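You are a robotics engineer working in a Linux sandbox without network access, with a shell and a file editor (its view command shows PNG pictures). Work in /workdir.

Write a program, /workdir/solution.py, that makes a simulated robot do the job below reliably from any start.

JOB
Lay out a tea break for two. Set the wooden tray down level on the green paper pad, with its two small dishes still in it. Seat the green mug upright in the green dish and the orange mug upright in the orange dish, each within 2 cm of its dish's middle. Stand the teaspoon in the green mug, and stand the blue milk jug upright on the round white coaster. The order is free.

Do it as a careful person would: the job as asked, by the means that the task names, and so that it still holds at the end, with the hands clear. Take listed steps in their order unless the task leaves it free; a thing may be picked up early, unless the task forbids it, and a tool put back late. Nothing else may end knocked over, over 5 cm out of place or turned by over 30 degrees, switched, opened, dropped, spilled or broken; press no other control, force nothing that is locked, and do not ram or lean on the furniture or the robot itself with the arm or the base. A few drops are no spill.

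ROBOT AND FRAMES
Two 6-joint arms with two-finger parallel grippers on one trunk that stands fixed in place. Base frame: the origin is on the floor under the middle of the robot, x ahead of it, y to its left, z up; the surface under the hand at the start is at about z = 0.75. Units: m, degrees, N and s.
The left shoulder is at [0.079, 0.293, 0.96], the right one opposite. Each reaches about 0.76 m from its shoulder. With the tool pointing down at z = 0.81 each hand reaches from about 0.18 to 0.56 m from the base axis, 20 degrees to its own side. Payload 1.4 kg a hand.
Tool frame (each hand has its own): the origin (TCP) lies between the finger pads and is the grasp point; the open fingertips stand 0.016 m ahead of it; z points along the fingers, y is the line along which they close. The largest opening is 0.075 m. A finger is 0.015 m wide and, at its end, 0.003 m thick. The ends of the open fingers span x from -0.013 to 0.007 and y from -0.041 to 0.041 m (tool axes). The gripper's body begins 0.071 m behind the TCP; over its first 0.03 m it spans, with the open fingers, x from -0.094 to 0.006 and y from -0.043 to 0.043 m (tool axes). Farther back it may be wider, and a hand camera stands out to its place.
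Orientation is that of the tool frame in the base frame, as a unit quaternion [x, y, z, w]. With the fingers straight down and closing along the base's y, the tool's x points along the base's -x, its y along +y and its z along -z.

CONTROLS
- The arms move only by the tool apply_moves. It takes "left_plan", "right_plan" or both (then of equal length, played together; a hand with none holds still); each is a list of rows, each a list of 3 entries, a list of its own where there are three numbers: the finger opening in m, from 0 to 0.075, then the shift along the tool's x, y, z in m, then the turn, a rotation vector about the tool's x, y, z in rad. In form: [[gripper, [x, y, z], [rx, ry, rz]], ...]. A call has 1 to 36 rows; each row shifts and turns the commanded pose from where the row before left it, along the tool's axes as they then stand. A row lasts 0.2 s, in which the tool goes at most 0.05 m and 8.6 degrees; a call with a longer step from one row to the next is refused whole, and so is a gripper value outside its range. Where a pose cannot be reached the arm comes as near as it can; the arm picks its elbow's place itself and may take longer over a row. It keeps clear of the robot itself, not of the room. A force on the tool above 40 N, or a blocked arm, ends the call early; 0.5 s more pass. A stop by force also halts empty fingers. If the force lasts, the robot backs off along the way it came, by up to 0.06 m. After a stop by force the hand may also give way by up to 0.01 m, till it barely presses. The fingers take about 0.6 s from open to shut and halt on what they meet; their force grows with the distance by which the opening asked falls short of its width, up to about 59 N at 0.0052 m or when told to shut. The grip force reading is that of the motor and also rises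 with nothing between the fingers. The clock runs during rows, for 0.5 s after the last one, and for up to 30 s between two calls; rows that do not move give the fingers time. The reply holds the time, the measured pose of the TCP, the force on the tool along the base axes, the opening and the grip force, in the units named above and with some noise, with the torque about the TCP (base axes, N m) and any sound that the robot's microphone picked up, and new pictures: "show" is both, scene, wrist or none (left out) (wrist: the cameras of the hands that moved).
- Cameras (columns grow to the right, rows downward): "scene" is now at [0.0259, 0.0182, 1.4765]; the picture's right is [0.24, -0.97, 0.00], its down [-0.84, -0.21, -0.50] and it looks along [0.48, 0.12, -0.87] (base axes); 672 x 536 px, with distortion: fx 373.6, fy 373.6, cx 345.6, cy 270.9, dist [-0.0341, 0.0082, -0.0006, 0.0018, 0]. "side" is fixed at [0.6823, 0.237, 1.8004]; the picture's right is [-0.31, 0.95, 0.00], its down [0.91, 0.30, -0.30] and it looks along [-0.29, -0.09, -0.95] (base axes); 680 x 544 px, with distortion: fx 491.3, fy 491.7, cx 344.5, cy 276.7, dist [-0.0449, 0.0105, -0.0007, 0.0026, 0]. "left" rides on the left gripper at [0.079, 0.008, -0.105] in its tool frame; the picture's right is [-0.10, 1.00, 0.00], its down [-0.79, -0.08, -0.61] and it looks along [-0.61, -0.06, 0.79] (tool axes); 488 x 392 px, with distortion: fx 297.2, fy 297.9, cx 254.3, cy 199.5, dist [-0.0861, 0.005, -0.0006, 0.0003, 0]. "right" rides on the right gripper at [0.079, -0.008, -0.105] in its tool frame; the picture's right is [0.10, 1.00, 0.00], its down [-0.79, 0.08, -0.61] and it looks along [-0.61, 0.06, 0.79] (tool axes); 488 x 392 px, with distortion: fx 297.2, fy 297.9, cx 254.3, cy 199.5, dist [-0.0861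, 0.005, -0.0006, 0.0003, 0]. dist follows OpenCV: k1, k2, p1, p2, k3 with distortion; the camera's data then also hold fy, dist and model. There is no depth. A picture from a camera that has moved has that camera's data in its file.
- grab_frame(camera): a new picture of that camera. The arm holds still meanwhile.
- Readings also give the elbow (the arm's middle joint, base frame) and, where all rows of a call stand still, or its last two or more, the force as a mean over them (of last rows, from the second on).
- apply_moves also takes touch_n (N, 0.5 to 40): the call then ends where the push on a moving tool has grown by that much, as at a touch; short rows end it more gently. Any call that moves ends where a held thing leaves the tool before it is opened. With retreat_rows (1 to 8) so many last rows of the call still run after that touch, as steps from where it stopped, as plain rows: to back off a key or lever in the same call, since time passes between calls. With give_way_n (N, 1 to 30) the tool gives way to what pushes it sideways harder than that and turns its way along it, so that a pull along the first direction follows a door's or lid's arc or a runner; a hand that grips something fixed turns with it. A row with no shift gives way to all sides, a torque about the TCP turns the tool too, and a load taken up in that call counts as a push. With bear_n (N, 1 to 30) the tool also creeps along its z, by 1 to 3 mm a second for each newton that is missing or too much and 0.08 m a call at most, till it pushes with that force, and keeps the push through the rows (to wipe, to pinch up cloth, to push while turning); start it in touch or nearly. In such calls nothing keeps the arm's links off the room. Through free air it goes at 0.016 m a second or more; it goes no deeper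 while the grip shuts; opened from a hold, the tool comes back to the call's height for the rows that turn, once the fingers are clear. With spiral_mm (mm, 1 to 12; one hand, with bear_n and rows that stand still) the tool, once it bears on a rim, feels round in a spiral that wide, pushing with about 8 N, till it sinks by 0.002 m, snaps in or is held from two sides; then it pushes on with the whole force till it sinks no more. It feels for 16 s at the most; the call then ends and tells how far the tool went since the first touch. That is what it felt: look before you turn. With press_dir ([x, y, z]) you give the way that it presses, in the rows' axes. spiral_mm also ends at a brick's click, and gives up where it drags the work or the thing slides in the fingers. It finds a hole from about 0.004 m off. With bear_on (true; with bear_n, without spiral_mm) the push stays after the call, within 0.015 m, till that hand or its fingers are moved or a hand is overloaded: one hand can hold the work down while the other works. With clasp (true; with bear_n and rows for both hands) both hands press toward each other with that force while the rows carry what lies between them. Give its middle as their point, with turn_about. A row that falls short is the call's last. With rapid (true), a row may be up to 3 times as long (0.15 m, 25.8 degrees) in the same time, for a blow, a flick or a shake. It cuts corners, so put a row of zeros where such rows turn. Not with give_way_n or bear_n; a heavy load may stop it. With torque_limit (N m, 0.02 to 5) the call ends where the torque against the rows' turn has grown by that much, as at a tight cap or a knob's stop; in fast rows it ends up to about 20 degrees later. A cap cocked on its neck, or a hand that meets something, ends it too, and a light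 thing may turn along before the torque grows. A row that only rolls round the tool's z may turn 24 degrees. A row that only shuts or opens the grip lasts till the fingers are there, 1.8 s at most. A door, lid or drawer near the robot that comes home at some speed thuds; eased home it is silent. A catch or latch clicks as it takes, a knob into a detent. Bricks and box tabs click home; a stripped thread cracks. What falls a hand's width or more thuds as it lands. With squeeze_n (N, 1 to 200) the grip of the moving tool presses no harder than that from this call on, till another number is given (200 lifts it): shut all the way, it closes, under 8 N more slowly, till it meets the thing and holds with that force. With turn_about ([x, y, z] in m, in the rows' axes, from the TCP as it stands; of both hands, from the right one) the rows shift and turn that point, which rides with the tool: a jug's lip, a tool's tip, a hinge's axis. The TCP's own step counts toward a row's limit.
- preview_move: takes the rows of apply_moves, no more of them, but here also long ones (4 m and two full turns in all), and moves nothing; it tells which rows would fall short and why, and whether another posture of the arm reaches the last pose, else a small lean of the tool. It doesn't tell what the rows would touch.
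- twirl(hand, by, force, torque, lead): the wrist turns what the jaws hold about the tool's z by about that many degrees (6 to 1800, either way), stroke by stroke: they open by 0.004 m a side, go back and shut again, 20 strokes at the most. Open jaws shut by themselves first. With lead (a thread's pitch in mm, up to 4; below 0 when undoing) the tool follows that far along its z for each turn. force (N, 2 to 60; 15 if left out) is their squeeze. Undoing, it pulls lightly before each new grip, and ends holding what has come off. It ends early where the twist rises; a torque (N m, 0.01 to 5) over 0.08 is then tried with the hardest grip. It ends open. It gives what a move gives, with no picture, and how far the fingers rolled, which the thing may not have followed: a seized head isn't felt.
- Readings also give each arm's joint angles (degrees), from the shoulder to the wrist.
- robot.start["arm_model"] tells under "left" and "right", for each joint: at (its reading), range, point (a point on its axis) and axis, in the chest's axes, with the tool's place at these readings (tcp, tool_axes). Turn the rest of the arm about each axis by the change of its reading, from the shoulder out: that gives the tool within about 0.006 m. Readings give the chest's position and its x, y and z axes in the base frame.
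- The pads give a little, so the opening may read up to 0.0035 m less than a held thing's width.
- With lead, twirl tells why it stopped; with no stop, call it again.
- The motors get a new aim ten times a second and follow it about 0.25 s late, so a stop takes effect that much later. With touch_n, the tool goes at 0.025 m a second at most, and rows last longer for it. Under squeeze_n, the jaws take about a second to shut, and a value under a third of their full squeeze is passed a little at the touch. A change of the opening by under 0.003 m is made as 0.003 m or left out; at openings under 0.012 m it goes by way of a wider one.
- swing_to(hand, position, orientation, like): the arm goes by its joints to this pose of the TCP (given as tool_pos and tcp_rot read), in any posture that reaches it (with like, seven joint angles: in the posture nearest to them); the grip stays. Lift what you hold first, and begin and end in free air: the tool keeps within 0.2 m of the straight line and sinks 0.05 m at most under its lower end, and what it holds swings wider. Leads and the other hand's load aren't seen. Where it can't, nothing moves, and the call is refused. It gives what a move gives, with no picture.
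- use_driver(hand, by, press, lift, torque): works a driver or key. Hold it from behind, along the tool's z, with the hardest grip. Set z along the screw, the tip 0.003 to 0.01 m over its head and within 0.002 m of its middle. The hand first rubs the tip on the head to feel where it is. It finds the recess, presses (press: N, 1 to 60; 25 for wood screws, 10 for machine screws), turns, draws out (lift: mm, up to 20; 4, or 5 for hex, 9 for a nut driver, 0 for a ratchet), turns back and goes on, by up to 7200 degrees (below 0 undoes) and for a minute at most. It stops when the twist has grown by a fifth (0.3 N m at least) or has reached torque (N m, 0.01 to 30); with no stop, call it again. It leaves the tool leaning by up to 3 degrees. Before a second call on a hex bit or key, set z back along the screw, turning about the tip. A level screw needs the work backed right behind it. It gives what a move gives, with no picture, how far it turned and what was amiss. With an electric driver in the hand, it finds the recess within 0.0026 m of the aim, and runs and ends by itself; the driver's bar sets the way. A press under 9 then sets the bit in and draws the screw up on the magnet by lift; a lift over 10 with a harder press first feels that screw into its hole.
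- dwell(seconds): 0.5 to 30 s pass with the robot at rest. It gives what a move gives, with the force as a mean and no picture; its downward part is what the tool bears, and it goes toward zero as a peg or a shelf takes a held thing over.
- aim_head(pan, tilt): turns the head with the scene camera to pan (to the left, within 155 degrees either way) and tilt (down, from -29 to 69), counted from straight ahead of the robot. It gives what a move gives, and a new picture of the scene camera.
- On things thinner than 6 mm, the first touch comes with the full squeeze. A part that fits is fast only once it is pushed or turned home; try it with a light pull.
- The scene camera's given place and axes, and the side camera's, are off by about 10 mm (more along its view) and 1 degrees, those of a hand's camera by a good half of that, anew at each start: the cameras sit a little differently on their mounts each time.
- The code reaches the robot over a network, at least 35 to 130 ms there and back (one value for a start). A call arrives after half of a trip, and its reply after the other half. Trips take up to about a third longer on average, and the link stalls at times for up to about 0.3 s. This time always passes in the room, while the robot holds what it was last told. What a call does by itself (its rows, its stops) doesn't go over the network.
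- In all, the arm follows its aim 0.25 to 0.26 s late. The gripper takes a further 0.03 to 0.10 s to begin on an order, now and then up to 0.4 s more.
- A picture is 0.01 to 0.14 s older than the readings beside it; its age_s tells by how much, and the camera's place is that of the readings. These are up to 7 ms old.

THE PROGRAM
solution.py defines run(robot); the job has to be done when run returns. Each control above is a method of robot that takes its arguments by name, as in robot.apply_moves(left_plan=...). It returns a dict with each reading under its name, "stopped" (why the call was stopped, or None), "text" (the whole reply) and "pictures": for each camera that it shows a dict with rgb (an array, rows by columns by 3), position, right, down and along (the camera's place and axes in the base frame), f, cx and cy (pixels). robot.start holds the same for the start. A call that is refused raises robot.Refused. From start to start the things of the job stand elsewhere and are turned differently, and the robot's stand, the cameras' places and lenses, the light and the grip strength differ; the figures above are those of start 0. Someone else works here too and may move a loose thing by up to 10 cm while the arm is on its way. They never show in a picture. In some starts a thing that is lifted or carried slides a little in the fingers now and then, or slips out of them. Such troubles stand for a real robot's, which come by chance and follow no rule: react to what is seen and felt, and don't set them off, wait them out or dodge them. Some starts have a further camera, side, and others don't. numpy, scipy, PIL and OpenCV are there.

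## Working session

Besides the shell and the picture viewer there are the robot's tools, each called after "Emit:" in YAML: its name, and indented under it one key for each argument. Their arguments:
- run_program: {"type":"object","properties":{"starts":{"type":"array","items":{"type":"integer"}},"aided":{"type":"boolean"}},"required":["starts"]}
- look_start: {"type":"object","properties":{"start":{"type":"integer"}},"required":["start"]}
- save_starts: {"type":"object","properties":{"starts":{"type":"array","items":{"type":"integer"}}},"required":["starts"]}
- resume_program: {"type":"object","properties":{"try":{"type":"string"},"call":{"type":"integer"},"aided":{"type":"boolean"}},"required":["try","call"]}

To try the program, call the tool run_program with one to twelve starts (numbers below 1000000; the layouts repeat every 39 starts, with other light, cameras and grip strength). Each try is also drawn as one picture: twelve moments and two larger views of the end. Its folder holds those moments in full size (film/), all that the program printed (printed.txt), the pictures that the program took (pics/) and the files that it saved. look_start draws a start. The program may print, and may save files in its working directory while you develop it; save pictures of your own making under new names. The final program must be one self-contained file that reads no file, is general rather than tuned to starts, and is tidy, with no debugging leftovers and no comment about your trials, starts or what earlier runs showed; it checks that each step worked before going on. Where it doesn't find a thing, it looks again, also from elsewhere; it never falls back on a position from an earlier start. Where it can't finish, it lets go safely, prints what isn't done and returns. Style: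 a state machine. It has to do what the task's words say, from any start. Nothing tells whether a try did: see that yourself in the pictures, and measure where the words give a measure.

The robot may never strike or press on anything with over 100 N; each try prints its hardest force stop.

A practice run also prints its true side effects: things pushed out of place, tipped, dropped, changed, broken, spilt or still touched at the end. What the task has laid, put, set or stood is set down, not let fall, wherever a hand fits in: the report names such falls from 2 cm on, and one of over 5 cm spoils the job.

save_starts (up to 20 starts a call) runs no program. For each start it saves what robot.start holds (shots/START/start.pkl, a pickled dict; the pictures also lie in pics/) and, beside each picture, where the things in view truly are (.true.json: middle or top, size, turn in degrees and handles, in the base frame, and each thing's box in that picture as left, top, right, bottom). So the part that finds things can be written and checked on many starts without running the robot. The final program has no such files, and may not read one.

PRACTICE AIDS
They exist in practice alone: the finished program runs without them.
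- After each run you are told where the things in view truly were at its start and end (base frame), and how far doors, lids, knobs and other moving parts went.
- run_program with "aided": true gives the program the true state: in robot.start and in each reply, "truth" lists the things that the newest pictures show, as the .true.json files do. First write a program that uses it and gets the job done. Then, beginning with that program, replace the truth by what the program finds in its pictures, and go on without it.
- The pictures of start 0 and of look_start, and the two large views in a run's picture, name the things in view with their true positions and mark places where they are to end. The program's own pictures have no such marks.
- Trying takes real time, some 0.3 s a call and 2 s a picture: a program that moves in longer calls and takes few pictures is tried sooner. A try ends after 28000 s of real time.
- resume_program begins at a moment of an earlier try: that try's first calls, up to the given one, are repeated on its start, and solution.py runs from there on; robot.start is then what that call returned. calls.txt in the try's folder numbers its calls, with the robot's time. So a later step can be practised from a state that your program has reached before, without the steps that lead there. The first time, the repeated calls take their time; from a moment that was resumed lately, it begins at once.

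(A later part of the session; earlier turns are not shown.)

```bash
cd /workdir && cat prog/f_job.py
```

```text
# ---------------------------------------------------------------- the job

TRIES_PER_THING, MOST_SEARCHES, MOST_DETOURS, MOST_STOPS = 14, 2, 3, 20
HEAD_TILT = 55


class TeaBreak:
    """The state machine. Each state is a method that returns the next one, or None at the end.

    begin -> survey -> choose -> approach -> grasp -> lift -> carry -> set_down -> let_go -> survey ... -> finish
    What goes into the tray passes through bring_near before carry.
    A thing that is not seen leads to search, a failed check to back_off, and a stopped move to recover.
    A spoon that no hand can take where it lies goes from approach to drag.
    """

    def __init__(self, robot):
        self.robot = robot
        self.scene = Scene(robot.start)
        self.planner = Planner(self.scene)
        self.arms = {side: Arm(robot, self.scene, side) for side in SIDES}
        self.pan = robot.start["head pan, tilt"][0]
        self.plan, self.seen_from_hand = None, False
        self.tries, self.vain_searches, self.stops = Counter(), Counter(), 0
        self.hindrance = {}   # what keeps a thing from its place

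    # ---- helpers

    @property
    def arm(self):
        return self.arms[self.plan.side]

    @property
    def into_mug(self):
        return self.plan.name == "spoon" and self.plan.final

    @property
    def arrival_height(self):
        return MUG_HEIGHT + 0.015 if self.into_mug else GRIPS[self.plan.name].lift

    def look(self, camera, wanted=()):
        return self.scene.observe(self.robot.grab_frame(camera=camera)["pictures"][camera], camera, wanted)

    def look_ahead(self, pan):
        reply = self.robot.aim_head(pan=pan, tilt=HEAD_TILT)
        self.scene.read(reply)
        return self.scene.observe(reply["pictures"]["scene"], "scene", SHAPES)

    def travel(self, arm, target, pace=FAST, carried=None):
        arm.trim = np.zeros(6)
        arm.follow(self.planner.route(arm.side, arm.pose, target, arm.gap if carried else arm.opening, carried), pace)

    def park(self):
        for arm in self.arms.values():
            parked = tool_pose(arm.side, PARKED[arm.side])
            if distance(arm.pose, parked) > 0.04:
                self.travel(arm, parked)

    def in_place(self, name):
        if {name, SUPPORTS[name]} & self.scene.missing:
            return False
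        if name == "spoon":
            return self.scene.spoon_in_mug()
        pose = self.scene.pose(name)
        x, y = (np.linalg.inv(self.scene.pose(SUPPORTS[name])) @ pose)[:2, 3]
        if name == "tray":
            return abs(x) < 0.025 and abs(y) < 0.045 and tilt_of(pose) < 4
        return np.hypot(x, y) < (0.013 if name in DISHES else 0.024) and tilt_of(pose) < 7

    def is_held(self):
        least, most = GRIPS[self.plan.name].holding
        return least < self.arm.gap < most

    def has_rolled(self):
        return self.plan.name == "spoon" and self.arm.gap < SPOON_EDGEWISE

    def has_slid(self):
        return distance(np.linalg.inv(self.scene.in_hand(self.plan.name)), self.plan.hold) > 0.011

    def grasp_pose(self):
        return self.scene.pose(self.plan.name) @ self.plan.grasp

    def still_fits(self, planned):
        """Looks from the hand, and tells whether the thing stands as the plan assumed."""
        name, side = self.plan.name, self.plan.side
        self.seen_from_hand |= name in self.look(side, [name])
        step = step_between(planned, self.scene.pose(name))
        unmoved = np.linalg.norm(step[:3]) < 0.04 and np.degrees(abs(step[3:])).max() < 15
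        return name not in self.scene.missing and unmoved and joint_room(joints_for(side, self.grasp_pose())) > -3

    def follow_support(self, camera):
        """Looks, and keeps the goal with what the thing is to stand on. Tells whether that was still in its place."""
        support = SUPPORTS[self.plan.name]
        before = self.scene.pose(support)
        self.look(camera, [support] if self.plan.final else [])
        moved = (self.scene.pose(support) - before)[:2, 3] * self.plan.final
        self.plan.goal = shift(*moved) @ self.plan.goal
        return np.hypot(*moved) < 0.03

    def release_pose(self, height=0.0):
        return shift(z=height) @ self.plan.goal @ np.linalg.inv(self.scene.in_hand(self.plan.name))

    def line_up(self, height, tolerance):
        """Brings the held thing to a height above its goal. Tells whether the goal stayed in its place meanwhile."""
        for _ in range(3):
            target = self.release_pose(height)
            self.arm.go(target)
            if not self.follow_support(self.plan.side):
                return False
            self.arm.make_up_for(target)
            if distance(self.arm.pose, self.release_pose(height)) < tolerance:
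                break
        return True

    # ---- states

    def begin(self):
        """A first look, past the arms. It only serves to move them aside; all things are then sought anew."""
        self.look("scene", SHAPES)
        self.scene.missing = set(SHAPES)
        return self.survey

    def survey(self):
        """Looks the table over with the arms out of the way."""
        self.park()
        self.look_ahead(self.pan)
        return self.choose

    def choose(self):
        """Plans the move of the first thing that is not in its place."""
        for name in SUPPORTS:
            if self.in_place(name):
                continue
            lost = self.scene.missing & {name, SUPPORTS[name]}
            if self.tries[name] >= TRIES_PER_THING:
                self.hindrance[name] = "it did not come to rest there"
            elif any(self.vain_searches[thing] >= MOST_SEARCHES for thing in lost):
                self.hindrance[name] = "not found: " + ", ".join(sorted(lost))
            elif lost or self.scene.missing - set(self.vain_searches):
                return self.search
            else:
                self.plan = self.planner.plan(name)
                if self.plan:
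                    self.tries[name] += 1
                    return self.approach
                self.hindrance[name] = "no hand can take it there"
        return self.finish

    def search(self):
        """Looks for missing things with the other cameras and from other places."""
        if "side" in self.robot.start["pictures"]:
            self.look("side", self.scene.missing)
        for side, lookout in LOOKOUTS:
            if self.scene.missing:
                self.travel(self.arms[side], lookout)
                self.look(side, self.scene.missing)
            if self.scene.missing:
                self.look_ahead(self.pan + (25 if side == "left" else -25))
        self.vain_searches.update(self.scene.missing)
        self.scene.unsteady |= self.scene.missing & set(VESSELS)
        self.park()
        return self.choose

    def approach(self):
        """Brings the hand near in two stages and looks after each, since the thing may have been moved."""
        arm, planned = self.arm, self.scene.pose(self.plan.name)
        arm.opening, self.seen_from_hand = GRIPS[self.plan.name].opening, False
        self.travel(arm, standoff(arm.side, self.grasp_pose()))
        if not self.still_fits(planned):
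            return self.back_off
        for _ in range(3):
            near = standoff(arm.side, self.grasp_pose(), 0.035, 0.005)
            arm.go(near)
            arm.make_up_for(near)
            if not self.still_fits(planned):
                return self.back_off
            off = distance(arm.pose, standoff(arm.side, self.grasp_pose(), 0.035, 0.005))
            if off < 0.004:
                break
        if not self.seen_from_hand or off > 0.015:
            return self.back_off
        return self.drag if self.plan.drags else self.grasp

    def drag(self):
        """Presses the shut fingertips on the spoon, and draws it along the table."""
        arm, start = self.arm, self.grasp_pose()
        arm.set_fingers(0, GRIPS["spoon"].squeeze)
        arm.go(shift(z=0.015) @ start)
        arm.settle(shift(z=0.015) @ start)
        for pose in (start, self.plan.goal @ self.plan.grasp):
            arm.go(shift(z=-0.015) @ pose, GENTLE)
        arm.relax()
        arm.go(shift(z=0.04) @ arm.pose)
        return self.survey

    def grasp(self):
        """Slides the fingers over the thing, and shuts them once they are seen to be in place."""
        plan, arm, planned = self.plan, self.arm, self.scene.pose(self.plan.name)
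        for _ in range(3):
            target = self.grasp_pose()
            arm.go(target)
            if not self.still_fits(planned) or distance(arm.pose, target) > 0.015:
                return self.back_off
            if distance(arm.pose, self.grasp_pose()) < 0.003:
                break
            arm.make_up_for(target)
        if plan.name == "spoon":
            arm.go(shift(z=-0.012) @ arm.pose, GENTLE)
        arm.set_fingers(0, GRIPS[plan.name].squeeze, rows=8)
        if not self.is_held():
            return self.back_off
        plan.origin = self.scene.pose(plan.name)
        self.scene.attach(plan.name, arm.side, np.linalg.inv(plan.hold))
        return self.lift

    def lift(self):
        """Raises the thing a little, and puts it back if it does not stay fast between the fingers."""
        plan, arm = self.plan, self.arm
        arm.load, arm.trim = (SHAPES[plan.name].weight, self.scene.centre_in_hand(plan.name)), np.zeros(6)
        raised = shift(z=GRIPS[plan.name].lift) @ arm.pose
        arm.go(raised)
        arm.settle(raised, 0.006)
        self.look(arm.side)
        if not self.is_held():
            return self.recover
        if self.has_slid() and tilt_of(plan.origin) < 4:
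            self.plan = replace(plan, goal=plan.origin, final=False)
            return self.set_down
        return self.bring_near if plan.final and plan.name in (*DISHES, "spoon") else self.carry

    def bring_near(self):
        """Takes the thing to beside the tray. It only goes on from there if the grip is still sound."""
        plan, arm = self.plan, self.arm
        halt = self.planner.halt(arm.side, plan.name, self.release_pose(self.arrival_height))
        if halt is not None and not self.has_rolled():
            self.travel(arm, halt, STEADY, plan.name)
            self.look(arm.side)
        if not self.is_held():
            return self.recover
        if self.has_rolled() or self.has_slid() and tilt_of(plan.origin) < 4:
            self.plan = self.planner.new_goal(plan, False)
        return self.carry

    def carry(self):
        """Takes the thing to above its goal, and checks the grip and the goal there."""
        plan, arm, height = self.plan, self.arm, self.arrival_height
        self.travel(arm, self.release_pose(height), SLOW if plan.name == "tray" else STEADY, plan.name)
        arm.make_up_for(self.release_pose(height))
        unmoved = all([self.follow_support(camera) for camera in ("scene", arm.side)])
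        if not self.is_held():
            return self.recover
        in_reach = joint_room(joints_for(arm.side, self.release_pose())) > -4
        if not plan.final or unmoved and in_reach and self.line_up(height, 0.008):
            return self.set_down
        self.plan = self.planner.new_goal(plan, plan.detours < MOST_DETOURS)
        return self.carry

    def set_down(self):
        """Lines the thing up just above its goal, then lowers it until it stands."""
        arm = self.arm
        if not self.line_up(0.012, 0.003):
            self.plan = self.planner.new_goal(self.plan, self.plan.detours < MOST_DETOURS)
            return self.carry
        for depth in (0.0,) if self.into_mug else (0.004, 0.011):
            arm.go(self.release_pose(-depth), GENTLE)
            if (arm.pose - self.release_pose())[2, 3] < 0.002:
                break
        return self.let_go

    def let_go(self):
        plan, arm, scene = self.plan, self.arm, self.scene
        arm.relax()
        if self.into_mug:
            scene.lose("spoon")
        else:
            scene.detach(plan.name, plan.goal[2, 3])
        arm.set_fingers(min(arm.gap + 0.02, OPEN))
        arm.go(standoff(arm.side, arm.pose, 0.07, 0.02))
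        self.look(arm.side)
        return self.survey

    def back_off(self):
        """Draws the empty hand clear, to start again from a new look."""
        arm = self.arm
        self.planner.failed.append(self.plan)
        arm.relax()
        arm.set_fingers(GRIPS[self.plan.name].opening)
        arm.go(standoff(arm.side, arm.pose, 0.04, 0.04))
        return self.survey

    def recover(self):
        """After a stop: carries on with what is still held, or looks for what has slipped out."""
        self.stops += 1
        if self.plan is None or self.stops > MOST_STOPS + 2:
            return self.survey if self.stops <= MOST_STOPS else self.finish
        if self.scene.held(self.plan.name):
            if self.is_held():
                return self.carry if self.stops <= MOST_STOPS else self.let_go
            self.scene.lose(self.plan.name)
        return self.back_off

    def finish(self):
        for name, support in SUPPORTS.items():
            if not self.in_place(name):
                why = self.hindrance.get(name, "the arms were stopped too often")
                print(f"Not done: the {name} is not in its place at the {support} ({why}).")


def run(robot):
    job = TeaBreak(robot)
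    state = job.begin
    while state:
        try:
            state = state()
        except (Stopped, robot.Refused):
            state = job.recover
```

```bash
cd /workdir && cat prog/d_planner.py prog/e_arm.py
```

```text
# ---------------------------------------------------------------- planning

ROBOT_PLATE = (np.eye(4), [(0, *PLATE_HALF, 0.01, TABLE, PLATE_TOP + 0.005)])
PARKED = {side: joints_for(side, shift(0.25, 0.52 * sign, 1.02) @ pointing(45 * sign, 10))
          for side, sign in zip(SIDES, (1, -1))}
LOOKOUTS = [(side, shift(*ARM_BASE[side]) @ turn("z", swing * sign) @ shift(0.24, 0, 0.05) @ pointing(0))
            for swing in (0, 95, -40, 45) for side, sign in zip(SIDES, (1, -1))]
FULL_SQUEEZE = 200


@dataclass
class Grip:
    """How a kind of thing is taken."""
    opening: float   # of the fingers on the way in and out
    holding: tuple   # the openings that mean it is held
    lift: float      # how far it is raised at either end of its way
    squeeze: float = FULL_SQUEEZE


GRIPS = {"tray": Grip(0.03, (0.002, 0.016), 0.03), "green mug": Grip(0.04, (0.001, 0.016), 0.033),
         "orange mug": Grip(0.04, (0.001, 0.016), 0.033), "jug": Grip(OPEN, (0.045, 0.07), 0.025),
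         "spoon": Grip(0.034, (0.0008, 0.012), 0.04, 25)}

SPOON_DROOP = 5          # allowed for in a spoon held by its end, which can only give way downwards
SPOON_EDGEWISE = 0.004   # a narrower grip means that its stem has rolled over between the fingers
SLIDE_ROOM = 0.0075      # extra room under a carried vessel, in case it slides down between the fingers
TIP_LEAD = 0.016         # how far the fingertips stand ahead of the tool's origin


@dataclass
class Plan:
    name: str
    side: str
    grasp: np.ndarray     # the tool in the thing's frame as the fingers shut
    hold: np.ndarray      # the same once the thing has settled between them
    origin: np.ndarray    # where the thing stood
    goal: np.ndarray      # where it is to end
    final: bool           # if not, the goal is a spot from which it is easier to take
    cost: float
    drags: bool = False   # the thing is not lifted, but drawn along the table
    detours: int = 0      # how often the goal has been chosen anew on the way


def cost_of(plan):
    return plan.cost if plan else np.inf


# Each of these gives a batch of grasps, the holds that they settle into, and their costs.

def tray_grasps():
    """Pinches of a long wall near its middle, and of a short wall, where the hand can tilt to reach farther."""
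    wall, along, heading, tilt, lean = grid((0, 180), (-0.012, 0, 0.012), (-90, 90), np.arange(-10, 56, 5), (0, 2, 4))
    tips = turn("z", wall) @ shift(0.003 - TRAY_HALF[0], along, TRAY_FLOOR + 0.007)
    hold = pointing(heading, tilt) @ shift(z=-TIP_LEAD)
    long_walls = tips @ turn("y", -lean) @ hold, tips @ hold, 0.25 * lean + 40 * abs(along) + (tilt / 45) ** 2
    wall, along, heading, tilt = grid((-1, 1), np.arange(-0.05, 0.021, 0.005), (0, 180), np.arange(20, 56, 5))
    tips = shift(along, wall * (TRAY_HALF[1] - 0.003), TRAY_FLOOR + 0.005 + 0.005 * np.sin(np.radians(tilt)))
    hold = turn("z", heading) @ tips @ pointing(0, tilt) @ shift(z=-TIP_LEAD)
    short_walls = hold, hold, 1.5 + ((along - 0.01) / 0.035) ** 2 + ((tilt - 40) / 30) ** 2
    return tuple(map(np.concatenate, zip(long_walls, short_walls)))


def mug_grasps():
    """Pinches of the rim, away from the handle. The most slanted ones serve a mug that lies on its side."""
    around, heading, tilt = grid(np.arange(45, 316, 15), (-90, 90), np.arange(-10, 71, 10))
    rim = turn("z", around) @ shift(MUG_RADIUS - 0.002, 0, MUG_HEIGHT - 0.012 + 0.006 * ramp(tilt, 50, 70))
    grasp = rim @ pointing(heading, tilt) @ shift(0.005)
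    return grasp, grasp, (tilt / 30) ** 2 + 0.4 * (abs(wrap(around)) < 60)


def jug_grasps():
    """Grasps across the neck, between spout and handle."""
    off, end, tilt = grid(np.arange(-50, 51, 10), (0, 180), np.arange(20, 81, 5))
    grasp = shift(z=0.085 + 0.008 * ramp(tilt, 60, 80)) @ pointing(end + off, tilt) @ shift(0.003, 0, 0.002)
    cost = 1.2 * (off / 50) ** 4 + ((tilt - 55) / 35) ** 2
    return grasp, grasp, cost


def spoon_grasps():
    """Fingertip pinches across the stem: square ones near its end, and any at its arch, which stands higher."""
    tilts = np.arange(-40, 51, 10)
    at_end = grid((-0.096, -0.086), (0, 180), 0, tilts, 0)
    at_arch = grid((-0.064, -0.05), (0, 180), np.arange(-60, 61, 15), tilts, (-20, -12, -6, 0, 6, 12, 20))
    along, heading, skew, tilt, lean = np.hstack([at_end, at_arch])
    tips = transform(pointing(0, tilt, lean), [(x, y, 0) for x in (0.0054, -0.008) for y in (-0.006, 0.006)])
    seat = shift(along, 0, 0.001 - tips[..., 2].min(1))
    hold = pointing(heading, tilt, lean) @ shift(z=-TIP_LEAD)
    cost = (skew / 22) ** 2 + (lean / 8) ** 2 + 0.6 * (tilt / 45) ** 2
    cost += 0.2 * (along == -0.096) + 0.8 * (along == -0.05)
    droop = -SPOON_DROOP * (along < -0.08)
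    return seat @ turn("z", skew) @ hold, seat @ turn("y", droop) @ hold, cost


def spoon_presses():
    """The shut fingertips set on the bowl or on the end of the stem. Rolled on its side, the hand reaches farther."""
    along, heading, tilt, roll = grid((0, SPOON_END + 0.012), np.arange(0, 360, 10), (40, 45, 50, 55),
                                      (-75, -50, 0, 50, 75))
    attitude = pointing(heading, tilt) @ turn("z", roll)
    corners = transform(attitude, [(x, y, TIP_LEAD) for x in (0.0054, -0.008) for y in (-0.003, 0.003)])
    lowest = corners[np.arange(len(corners)), corners[..., 2].argmin(1)]
    x, y, _ = ((lowest + corners.mean(1)) / 2).T
    press = shift(along - x, -y, 0.004 - lowest[:, 2]) @ attitude
    return press, press, 1.0 * (along != 0) + (tilt / 50) ** 2 + 0.5 * (roll / 75) ** 2


GRASPS = {"tray": tray_grasps(), "green mug": mug_grasps(), "orange mug": mug_grasps(), "jug": jug_grasps(),
          "spoon": spoon_grasps()}


def sound_grasps(name):
    """The grasps that will do for a thing's final move; the spoon only goes into the mug if it is held by its end."""
    fingertips = GRASPS[name][1] @ shift(z=TIP_LEAD)
    return [values[(fingertips[:, 0, 3] < -0.08) | (name != "spoon")] for values in GRASPS[name]]


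def nearest_solid(points, radii, obstacles):
    """The least distance from each set of balls to the obstacles."""
    least = np.full(points.shape[:-2], 1.0)
    for pose, solids in obstacles:
        x, y, z = np.moveaxis((points - pose[:3, 3]) @ pose[:3, :3], -1, 0)
        for middle, half_x, half_y, rounding, bottom, top in solids:
            dx, dy = abs(x - middle) - half_x, abs(y) - half_y
            flat = np.hypot(np.maximum(dx, 0), np.maximum(dy, 0)) + np.minimum(np.maximum(dx, dy), 0) - rounding
            tall = np.maximum(z - top, bottom - z)
            gap = np.hypot(np.maximum(flat, 0), np.maximum(tall, 0)) + np.minimum(np.maximum(flat, tall), 0)
            least = np.minimum(least, (gap - radii).min(-1))
    return least


def above_table(points, radii):
    return (points[..., 2] - radii).min(-1) - TABLE


def placed_balls(*sets):
    points = np.concatenate([transform(pose, balls[:, :3]) for pose, balls in sets], -2)
    return points, np.concatenate([balls[:, 3] for _, balls in sets])


def standoff(side, tool, back=0.075, up=0.03):
    """The reachable pose nearest to one behind and above a grasp."""
    return tool_pose(side, within_limits(joints_for(side, shift(z=up) @ tool @ shift(z=-back))))


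def line(side, start, end, by_joints=False):
    """Joint angles along a straight way of the tool, or of the joints."""
    first, last = (within_limits(joints_for(side, pose)) for pose in (start, end))
    count = 2 + int(max(distance(start, end) / 0.015, abs(last - first).max() / 4))
    if by_joints:
        return np.linspace(first, last, count)
    step = step_between(start, end)
    return within_limits(joints_for(side, np.array([start @ nudge(step * t) for t in np.linspace(0, 1, count)])))


def high_ways(side, start, end):
    """The direct way, then ways that go up, across and down, ever higher."""
    top = max(start[2, 3], end[2, 3])
    raised = [[at_height(pose, top + rise) for pose in (start, end)] for rise in (0, 0.02, 0.04, 0.07, 0.1, 0.14, 0.2)]
    for (first, last), by_joints in product([(start, end), *raised], (False, True)):
        yield np.vstack([line(side, start, first), line(side, first, last, by_joints), line(side, last, end)])


def level_ways(side, start, end, height):
    """Tool poses at one height between two poses, straight and bowed to all sides, each with how far it is bowed."""
    bows = (0, -0.05, 0.05, -0.11, 0.11)
    for by_joints in (False, True):
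        straight = tool_pose(side, line(side, at_height(start, height), at_height(end, height), by_joints))
        bulge = np.sin(np.linspace(0, np.pi, len(straight)))
        for x, y in product(bows, bows):
            yield at_height(shift(x * bulge, y * bulge) @ straight, height), np.hypot(x, y)


class Planner:
    """Picks the hand, the grasp and the goal that cost least, and finds ways that keep clear of things."""

    def __init__(self, scene, ignored=()):
        self.scene, self.ignored = scene, ignored
        self.failed = []   # plans that came to nothing

    def dislike(self, name, grasps):
        """A cost for grasps that are like those that failed."""
        marks = [(0, 0, TIP_LEAD), (0, 0, -0.03), (0.03, 0, 0)]
        apart = (transform(grasps, marks) - transform(plan.grasp, marks) for plan in self.failed if plan.name == name)
        return sum(np.exp(-np.linalg.norm(offsets, axis=2).mean(1) / 0.015) for offsets in apart)

    def obstacles(self, *without):
        names = [name for name in self.scene.known() if name not in without + self.ignored]
        return [(self.scene.pose(name), SHAPES[name].solids) for name in names] + [ROBOT_PLATE]

    def clearance(self, side, joints, gap, target=None, carried=False):
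        """The room round the arm. The fingers may touch the target, and so may the rest of the arm if it is carried."""
        links = link_poses(side, joints)
        moving = with_contents(target) if carried else ()
        points, radii = placed_balls((links[-1], PALM_BALLS), *[(links[i], balls) for i, balls in LINK_BALLS.items()])
        room = np.minimum(nearest_solid(points, radii, self.obstacles(*moving)), above_table(points, radii))
        points, radii = placed_balls((links[-1], finger_balls(gap)))
        if target in VESSELS:
            room = np.minimum(room, above_table(points, radii))
        beside = self.obstacles(target, *moving, "pad", "coaster") if target else self.obstacles()
        return np.minimum(room, nearest_solid(points, radii, beside))

    def thing_clearance(self, name, poses, *without):
        return nearest_solid(*placed_balls((poses, SKINS[name])), self.obstacles(*with_contents(name), *without))

    def station_cost(self, side, name, tools, carried):
        """How awkward it is to take or leave a thing with these tool poses; infinite if it cannot be done."""
        grip, flat = GRIPS[name], tools.reshape(-1, 4, 4)
        joints = joints_for(side, flat)
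        room = np.minimum(joint_room(joints), joint_room(joints_for(side, shift(z=grip.lift) @ flat)) + 3)
        cost = np.full(len(flat), np.inf)
        usable = np.flatnonzero(room > 0)
        for part in np.array_split(usable, 1 + len(usable) // 2000):
            behind = joints_for(side, standoff(side, flat[part], 0.05, 0.01))
            clear = np.minimum(self.clearance(side, joints[part], grip.opening, name, carried),
                               self.clearance(side, behind, grip.opening, name, carried))
            cost[part] = np.where(clear > 0.002, 2 * np.exp(-room[part] / 10) + 4 * np.exp(-clear / 0.01), np.inf)
        return cost.reshape(tools.shape[:-2])

    def goals(self, name):
        """The poses in which a thing may end, and what each costs."""
        if name in DISHES:
            return self.mug_goals(name)
        return {"tray": self.tray_goals, "jug": self.jug_goals, "spoon": self.spoon_goals}[name]()

    def tray_goals(self):
        quarter, skew, along = grid((0, 90, 180, 270), (-20, -10, 0, 10, 20), (-0.03, -0.015, 0, 0.015, 0.03))
        goals = levelled(self.scene.pose("pad"), TABLE + PAD_HEIGHT) @ shift(0, along) @ turn("z", quarter + skew)
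        swing = wrap(yaw_of(goals) - yaw_of(self.scene.pose("tray")))
        cost = (swing / 50) ** 2 + (skew / 12) ** 2 + (along / 0.018) ** 2 + 0.5 * (skew != 0)
        return goals, cost + self.crowding("tray", goals, "pad")

    def mug_goals(self, name):
        """In the dish, with the handle away from the other dish."""
        dish = self.scene.pose(DISHES[name])
        goals = levelled(dish, dish[2, 3] + DISH_SEAT) @ turn("z", np.arange(0, 360, 10)) @ shift(-0.003)
        cost = self.crowding(name, goals, "pad", *with_contents("tray"), *DISHES)
        for other in set(DISHES.values()) & set(self.scene.known()) - {DISHES[name]}:
            handle_gap = distance(goals @ shift(0.07, 0, -DISH_SEAT), self.scene.pose(other)) - MUG_RADIUS
            cost += 4 * np.exp(-(handle_gap - 0.01) / 0.015)
        return goals, cost

    def jug_goals(self):
        """In the coaster's middle, or a little nearer to the robot."""
        off, towards, yaw = grid((0, 0.006, 0.012, 0.018), (150, 180, 210), np.arange(0, 360, 6))
        middle = shift(*self.scene.pose("coaster")[:2, 3], TABLE + COASTER_HEIGHT)
        goals = middle @ turn("z", towards) @ shift(off) @ turn("z", yaw)
        return goals, (off / 0.01) ** 2 + self.crowding("jug", goals, "coaster")

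    def spoon_goals(self):
        """Upright or nearly so, with the tip just above the mug's floor."""
        towards, lean, roll = grid(np.arange(0, 360, 30), (0, 9, 18), np.arange(0, 360, 15))
        once = (lean > 0) | (towards == 0)
        towards, lean, roll = towards[once], lean[once], roll[once]
        tip = turn("z", towards) @ shift(-0.018 * np.tan(np.radians(lean)), 0, MUG_FLOOR + 0.006)
        goals = shift(*self.scene.pose("green mug")[:3, 3]) @ tip @ turn("y", lean) @ turn("z", roll) @ SPOON_UPRIGHT
        return goals, (lean / 18) ** 2

    def crowding(self, name, poses, *without):
        clear = self.thing_clearance(name, poses, *without)
        return np.where(clear > 0, 3 * np.exp(-np.maximum(clear, 0) / 0.008), np.inf)

    def finishing_costs(self, side, name, holds, goals, goal_costs):
        """For each hold, the best of the goals and its cost."""
        usable = np.flatnonzero(np.isfinite(goal_costs))
        if not len(usable) or not len(holds):
            return np.zeros(len(holds), int), np.full(len(holds), np.inf)
        costs = self.station_cost(side, name, goals[usable] @ holds[:, None], True) + goal_costs[usable]
        return usable[costs.argmin(1)], costs.min(1)

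    def low_way_cost(self, side, name, hold, goal):
        """How tight the straight way is for a thing that is kept just above the table."""
        start = self.scene.pose(name)
        step = step_between(start, goal)
        poses = shift(z=GRIPS[name].lift) @ np.array([start @ nudge(step * t) for t in np.linspace(0.15, 0.9, 6)])
        clear = min(self.clearance(side, within_limits(joints_for(side, poses @ hold)), 0.01, name, True).min(),
                    self.thing_clearance(name, poses, "pad").min())
        return min(4 * np.exp(-clear / 0.015), 8.0)

    def best_plan(self, name, goals, goal_costs, choices, final):
        grasps, holds, costs = choices
        best, origin = None, self.scene.pose(name)
        for side in SIDES:
            taking = costs + self.dislike(name, grasps) + self.station_cost(side, name, origin @ grasps, False)
            short = [i for i in np.argsort(taking)[:90] if np.isfinite(taking[i])]
            goal, leaving = self.finishing_costs(side, name, holds[short], goals, goal_costs)
            total = taking[short] + leaving
            if name == "tray":
                total += [self.low_way_cost(side, name, holds[i], goals[j]) for i, j in zip(short, goal)]
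            if short and total.min() < cost_of(best):
                i = total.argmin()
                best = Plan(name, side, grasps[short[i]], holds[short[i]], origin, goals[goal[i]], final, total[i])
        return best

    def free_spots(self, name):
        """Poses on the bare table near a thing, and the cost of getting there."""
        x, y, yaw = grid(np.arange(0.32, 0.63, 0.06), np.arange(-0.56, 0.57, 0.07), np.arange(0, 360, 30))
        spots = shift(x, y, TABLE) @ turn("z", yaw)
        spots = spots[distance(spots, self.scene.pose(name)) < 0.4]
        spots = spots[(self.thing_clearance(name, spots) > 0.03) & self.scene.is_bare(spots, 0.07)]
        return spots, 3 * distance(spots, self.scene.pose(name))

    def handy_spots(self, name):
        """Free spots, with the cost of finishing the thing's move from each."""
        spots, away = self.free_spots(name)
        grasps, holds, costs = sound_grasps(name)
        onward = np.full(len(spots), np.inf)
        for side in SIDES:
            total = costs + self.finishing_costs(side, name, holds, *self.goals(name))[1]
            short = [i for i in np.argsort(total)[:12] if np.isfinite(total[i])]
            if short and len(spots):
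                taking = self.station_cost(side, name, spots[:, None] @ grasps[short], True)
                onward = np.minimum(onward, (taking + total[short]).min(1))
        onward += away
        best = np.argsort(onward)[:150]
        return spots[best], onward[best]

    def drag_plan(self):
        """A plan that draws the spoon nearer, along a free stretch of table."""
        length, heading = grid((0.07, 0.12), np.radians(np.arange(120, 241, 15)))
        x, y = np.multiply.outer([length * np.cos(heading), length * np.sin(heading)], (0.25, 0.5, 0.75, 1))
        ways = shift(x, y) @ self.scene.pose("spoon")
        costs = self.crowding("spoon", ways).max(1) + (length < 0.1)
        plan = self.best_plan("spoon", ways[:, -1], costs, spoon_presses(), False)
        return plan and replace(plan, drags=True)

    def plan(self, name):
        """The best way to move a thing to its goal, by way of a free spot if the direct way is poor."""
        direct = self.best_plan(name, *self.goals(name), sound_grasps(name), True)
        if name == "tray":
            return self.make_room(direct) or direct
        if cost_of(direct) < 4.5:
            return direct
        staged = self.best_plan(name, *self.handy_spots(name), GRASPS[name], False)
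        best = staged if cost_of(staged) + 1.5 < cost_of(direct) else direct
        if name == "spoon" and cost_of(best) > 8:
            return self.drag_plan() or best
        return best

    def new_goal(self, plan, final):
        """The plan for a thing in the hand: to its goal if that is asked for and in reach, else to a free spot."""
        hold = np.linalg.inv(self.scene.in_hand(plan.name))
        goals, costs = self.goals(plan.name) if final else self.free_spots(plan.name)
        (best,), (cost,) = self.finishing_costs(plan.side, plan.name, hold[None], goals, costs)
        if np.isfinite(cost):
            return replace(plan, goal=goals[best], final=final, detours=plan.detours + 1)
        return self.new_goal(plan, False) if final else replace(plan, goal=plan.origin, final=False)

    def set_aside(self, name):
        """A plan that takes a thing well away from the tray and the pad."""
        spots, costs = self.free_spots(name)
        lane = np.minimum(*(distance(spots, self.scene.pose(end)) for end in ("tray", "pad")))
        return self.best_plan(name, spots, np.where(lane > 0.3, costs, np.inf), GRASPS[name], False)

    def make_room(self, direct):
        """A plan that sets a thing aside if it stands in the tray or in its way."""
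        hindering = self.scene.mugs_in_tray()
        for names in [(name,) for name in GRIPS if name != "tray"] + [tuple(DISHES)]:
            if cost_of(direct) > 3.5 and set(names) <= set(self.scene.known()):
                without = Planner(self.scene, names)
                freed = without.best_plan("tray", *without.tray_goals(), GRASPS["tray"], True)
                hindering += names[:1] * bool(cost_of(freed) + 3 < cost_of(direct))
        return next(filter(None, map(self.set_aside, hindering)), None)

    def hazard(self, name, starts, end):
        """The lengths of straight ways, with more weight where a thing would slip out over others or near the edge."""
        legs = (end - starts)[:, :2, 3].T
        poses = (shift(*np.linspace(0, legs, 16, axis=1)) @ starts).reshape(-1, 4, 4)
        goal = ("green mug",) if name == "spoon" else ()
        low, high = (self.thing_clearance(name, at_height(poses, TABLE + rise), *goal) for rise in (0.012, 0.1))
        harm = 5 * ramp(low, 0.03, 0) + 20 * ramp(high, 0.03, 0) + 20 * ramp(self.scene.table_margin(poses), 0.08, 0.02)
        return np.hypot(*legs) * (1 + harm.reshape(16, -1).mean(0))

    def halt(self, side, name, end):
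        """A tool pose beside the tray from which a held thing can safely be taken in, or None."""
        start, goal = self.scene.pose(name), end @ self.scene.in_hand(name)
        reach, towards = grid(np.arange(0.1, 0.26, 0.02), np.radians(np.arange(0, 360, 10)))
        offsets = shift(reach * np.cos(towards), reach * np.sin(towards), (start - goal)[2, 3] * (name in VESSELS))
        poses, joints = offsets @ goal, joints_for(side, offsets @ end)
        usable = (joint_room(joints) > 3) & (self.room(side, within_limits(joints), 0.01, name) > 0.015)
        usable &= self.thing_clearance(name, at_height(poses, TABLE + 0.012)) > 0.015
        usable &= self.scene.table_margin(poses) > 0.06
        cost = np.where(usable, self.hazard(name, poses, start) + self.hazard(name, poses, goal), np.inf)
        return offsets[cost.argmin()] @ end if cost.min() < self.hazard(name, goal[None], start)[0] + 0.5 else None

    def room(self, side, joints, gap, carried):
        """The room round the arm and what it carries."""
        clear = self.clearance(side, joints, gap, carried, bool(carried))
        if not carried:
            return clear
        poses = tool_pose(side, joints) @ self.scene.in_hand(carried)
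        floor = above_table(*placed_balls((poses, SKINS[carried])))
        return np.minimum(clear, np.minimum(floor, self.thing_clearance(carried, poses)))

    def rises_needed(self, side, tools, gap, name, wanted):
        """How far each tool pose must be raised for a carried thing to pass over what is there."""
        rises = np.arange(0, 0.17, 0.0075)
        raised = shift(z=rises[:, None] - SLIDE_ROOM) @ tools
        room = self.room(side, within_limits(joints_for(side, raised)), gap, name)
        room[-1] = np.inf
        # Aiming at twice the room, less half of it in height, also lifts the thing where it passes close by another.
        return np.maximum(*(rises[np.argmax(room > wanted(raised, most), 0)] + 0.015 - most for most in (0.015, 0.03)))

    def low_ways(self, side, start, end, gap, name, wanted):
        """Ways that keep a vessel just above what is below it, so that a slip does little harm; the best first."""
        bottom, ways = min(start[2, 3], end[2, 3]), []
        for tools, bow in level_ways(side, start, end, bottom):
            along = np.r_[0, np.cumsum(distance(tools[1:], tools[:-1]))]
            too_long = ways and along[-1] > ways[0][0]
            if too_long or bow and self.scene.table_margin(tools[1:-1]).min(initial=1) < 0.06:
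                continue
            need = self.rises_needed(side, tools, gap, name, wanted)
            need[[0, -1]] = start[2, 3] - bottom, end[2, 3] - bottom
            height = (need - 0.6 * abs(along[:, None] - along)).max(1)
            tools = shift(z=height) @ tools
            joints = joints_for(side, tools)
            if joint_room(joints[1:-1]).min(initial=0) >= min(0, joint_room(joints[[0, -1]]).min()):
                way = np.vstack([line(side, start, tools[0]), within_limits(joints), line(side, tools[-1], end)])
                ways.append((np.diff(along) @ (1 + (height[1:] / 0.04) ** 2), way))
                ways.sort(key=lambda entry: entry[0])
        return [way for _, way in ways]

    def route(self, side, start, end, gap, carried=None):
        """Joint angles from one tool pose to another: the first way that is clear, or else the clearest."""
        at_ends = self.room(side, within_limits(joints_for(side, np.array([start, end]))), gap, carried).min()

        def wanted(tools, most=0.014 if carried else 0.035):
            """The room asked for, which is less near the ends if those are tight themselves."""
            return np.minimum(at_ends - 0.003 + 0.3 * np.minimum(distance(tools, start), distance(tools, end)), most)

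        low = self.low_ways(side, start, end, gap, carried, wanted) if carried in VESSELS else []
        best, best_margin = None, -np.inf
        for way in chain(low, high_ways(side, start, end)):
            if abs(np.diff(way, axis=0)).max() < 12:
                margin = (self.room(side, way, gap, carried) - wanted(tool_pose(side, way))).min()
                if margin >= 0:
                    return way
                if margin > best_margin:
                    best, best_margin = way, margin
        return best
# ---------------------------------------------------------------- moving an arm

STIFFNESS = np.array([80.0, 80.0, 90.0, 15.0, 16.0, 18.0])   # N m per radian
FRICTION = np.array([0.2, 0.6, 0.35, 0.35, 0.3, 0.25])      # degrees by which a moving joint stays behind
FAST, STEADY, SLOW, GENTLE = (0.04, 7.0), (0.022, 5.0), (0.011, 2.5), (0.005, 1.5)   # shift and turn per row
RESTING_ROWS = 3   # at the end of a move: a picture only agrees with the readings once the hand is still


class Stopped(Exception):
    """A move was cut short by a push on the hand, or by the loss of what it held."""


def friction_lead(joints):
    """By how much each joint's command must run ahead along a way."""
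    def next_lead(lead, step):
        return np.clip(lead + 4 * step, -FRICTION, FRICTION)

    return np.array(list(accumulate(np.diff(joints, axis=0), next_lead, initial=np.zeros(6))))


def eased(side, joints, pace):
    """A tool pose for each row of a move along a way, easing in and out."""
    poses = tool_pose(side, joints)
    steps = np.array([step_between(a, b) for a, b in zip(poses, poses[1:])])
    rows = np.r_[0, np.cumsum(np.max([np.linalg.norm(steps[:, :3], axis=1) / pace[0],
                                      np.degrees(np.linalg.norm(steps[:, 3:], axis=1)) / pace[1],
                                      abs(np.diff(joints, axis=0)).max(1) / 9], axis=0) + 1e-6)]
    count = int(rows[-1]) + (3 if rows[-1] > 2 else 1)
    speed = np.minimum(np.minimum(np.arange(1, count + 1), np.arange(count, 0, -1)) / 3, 1)
    times = np.cumsum(np.r_[speed, np.zeros(RESTING_ROWS)]) / speed.sum() * rows[-1]
    return tool_pose(side, np.transpose([np.interp(times, rows, angle) for angle in joints.T]))


class Arm:
    """Moves one arm through true poses, allowing for its reading errors, its sag and its friction."""

    def __init__(self, robot, scene, side):
        self.robot, self.scene, self.side = robot, scene, side
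        self.aim = scene.reading(side)
        self.opening = OPEN
        self.load = None          # weight and its centre in the tool frame
        self.trim = np.zeros(6)   # joint angles added to make up for what the arm fell short by

    @property
    def pose(self):
        return self.scene.pose(self.side)

    @property
    def gap(self):
        return self.scene.gap[self.side]

    def sag(self, joints):
        if self.load is None:
            return np.zeros(6)
        weight, centre = self.load
        force = -weight * tool_pose(self.side, joints)[2, :3]
        return np.degrees(jacobian(self.side, joints).T @ np.r_[force, np.cross(centre, force)] / STIFFNESS)

    def send(self, aims, **options):
        for first in range(0, len(aims), 36):
            poses = [self.aim, *aims[first:first + 36]]
            steps = map(step_between, poses, poses[1:])
            rows = [[self.opening, step[:3].tolist(), step[3:].tolist()] for step in steps]
            reply = self.robot.apply_moves(**{self.side + "_plan": rows}, **options)
            self.scene.read(reply)
            self.aim = poses[-1]
            if reply["stopped"]:
                self.aim, self.trim = self.scene.reading(self.side), np.zeros(6)
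                raise Stopped(reply["stopped"])

    def follow(self, way, pace):
        """Goes along joint angles that stand for true poses."""
        joints = self.scene.joint_readings(self.side, tool_pose(self.side, way))
        joints = joints + friction_lead(joints) - [self.sag(row) for row in joints] + self.trim
        fade = np.linspace(1, 0, len(joints))[:, None] ** 2
        joints += fade * (joints_for(self.side, self.aim) - joints[0])
        self.send(eased(self.side, np.clip(joints, JOINT_MIN - (1, 1, 3, 0.5, 0.5, 0.5), JOINT_MAX + 0.5), pace))

    def go(self, target, pace=SLOW):
        self.follow(line(self.side, self.pose, target), pace)

    def make_up_for(self, target):
        """Adds what the arm now falls short of a pose by to its coming moves."""
        short = self.scene.joint_readings(self.side, target) - self.scene.joints[self.side]
        self.trim = np.clip(self.trim + 0.8 * short, -5, 5)

    def settle(self, target, tolerance=0.002, tries=3):
        for _ in range(tries):
            if distance(self.pose, target) < tolerance:
                break
            self.make_up_for(target)
            self.go(target)

    def relax(self):
        """Stops pulling or pushing: the command comes to where the tool is."""
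        self.load, self.trim = None, np.zeros(6)
        self.go(self.pose)

    def set_fingers(self, opening, squeeze=FULL_SQUEEZE, rows=3):
        self.opening = opening
        self.send([self.aim] * rows, squeeze_n=squeeze)
```

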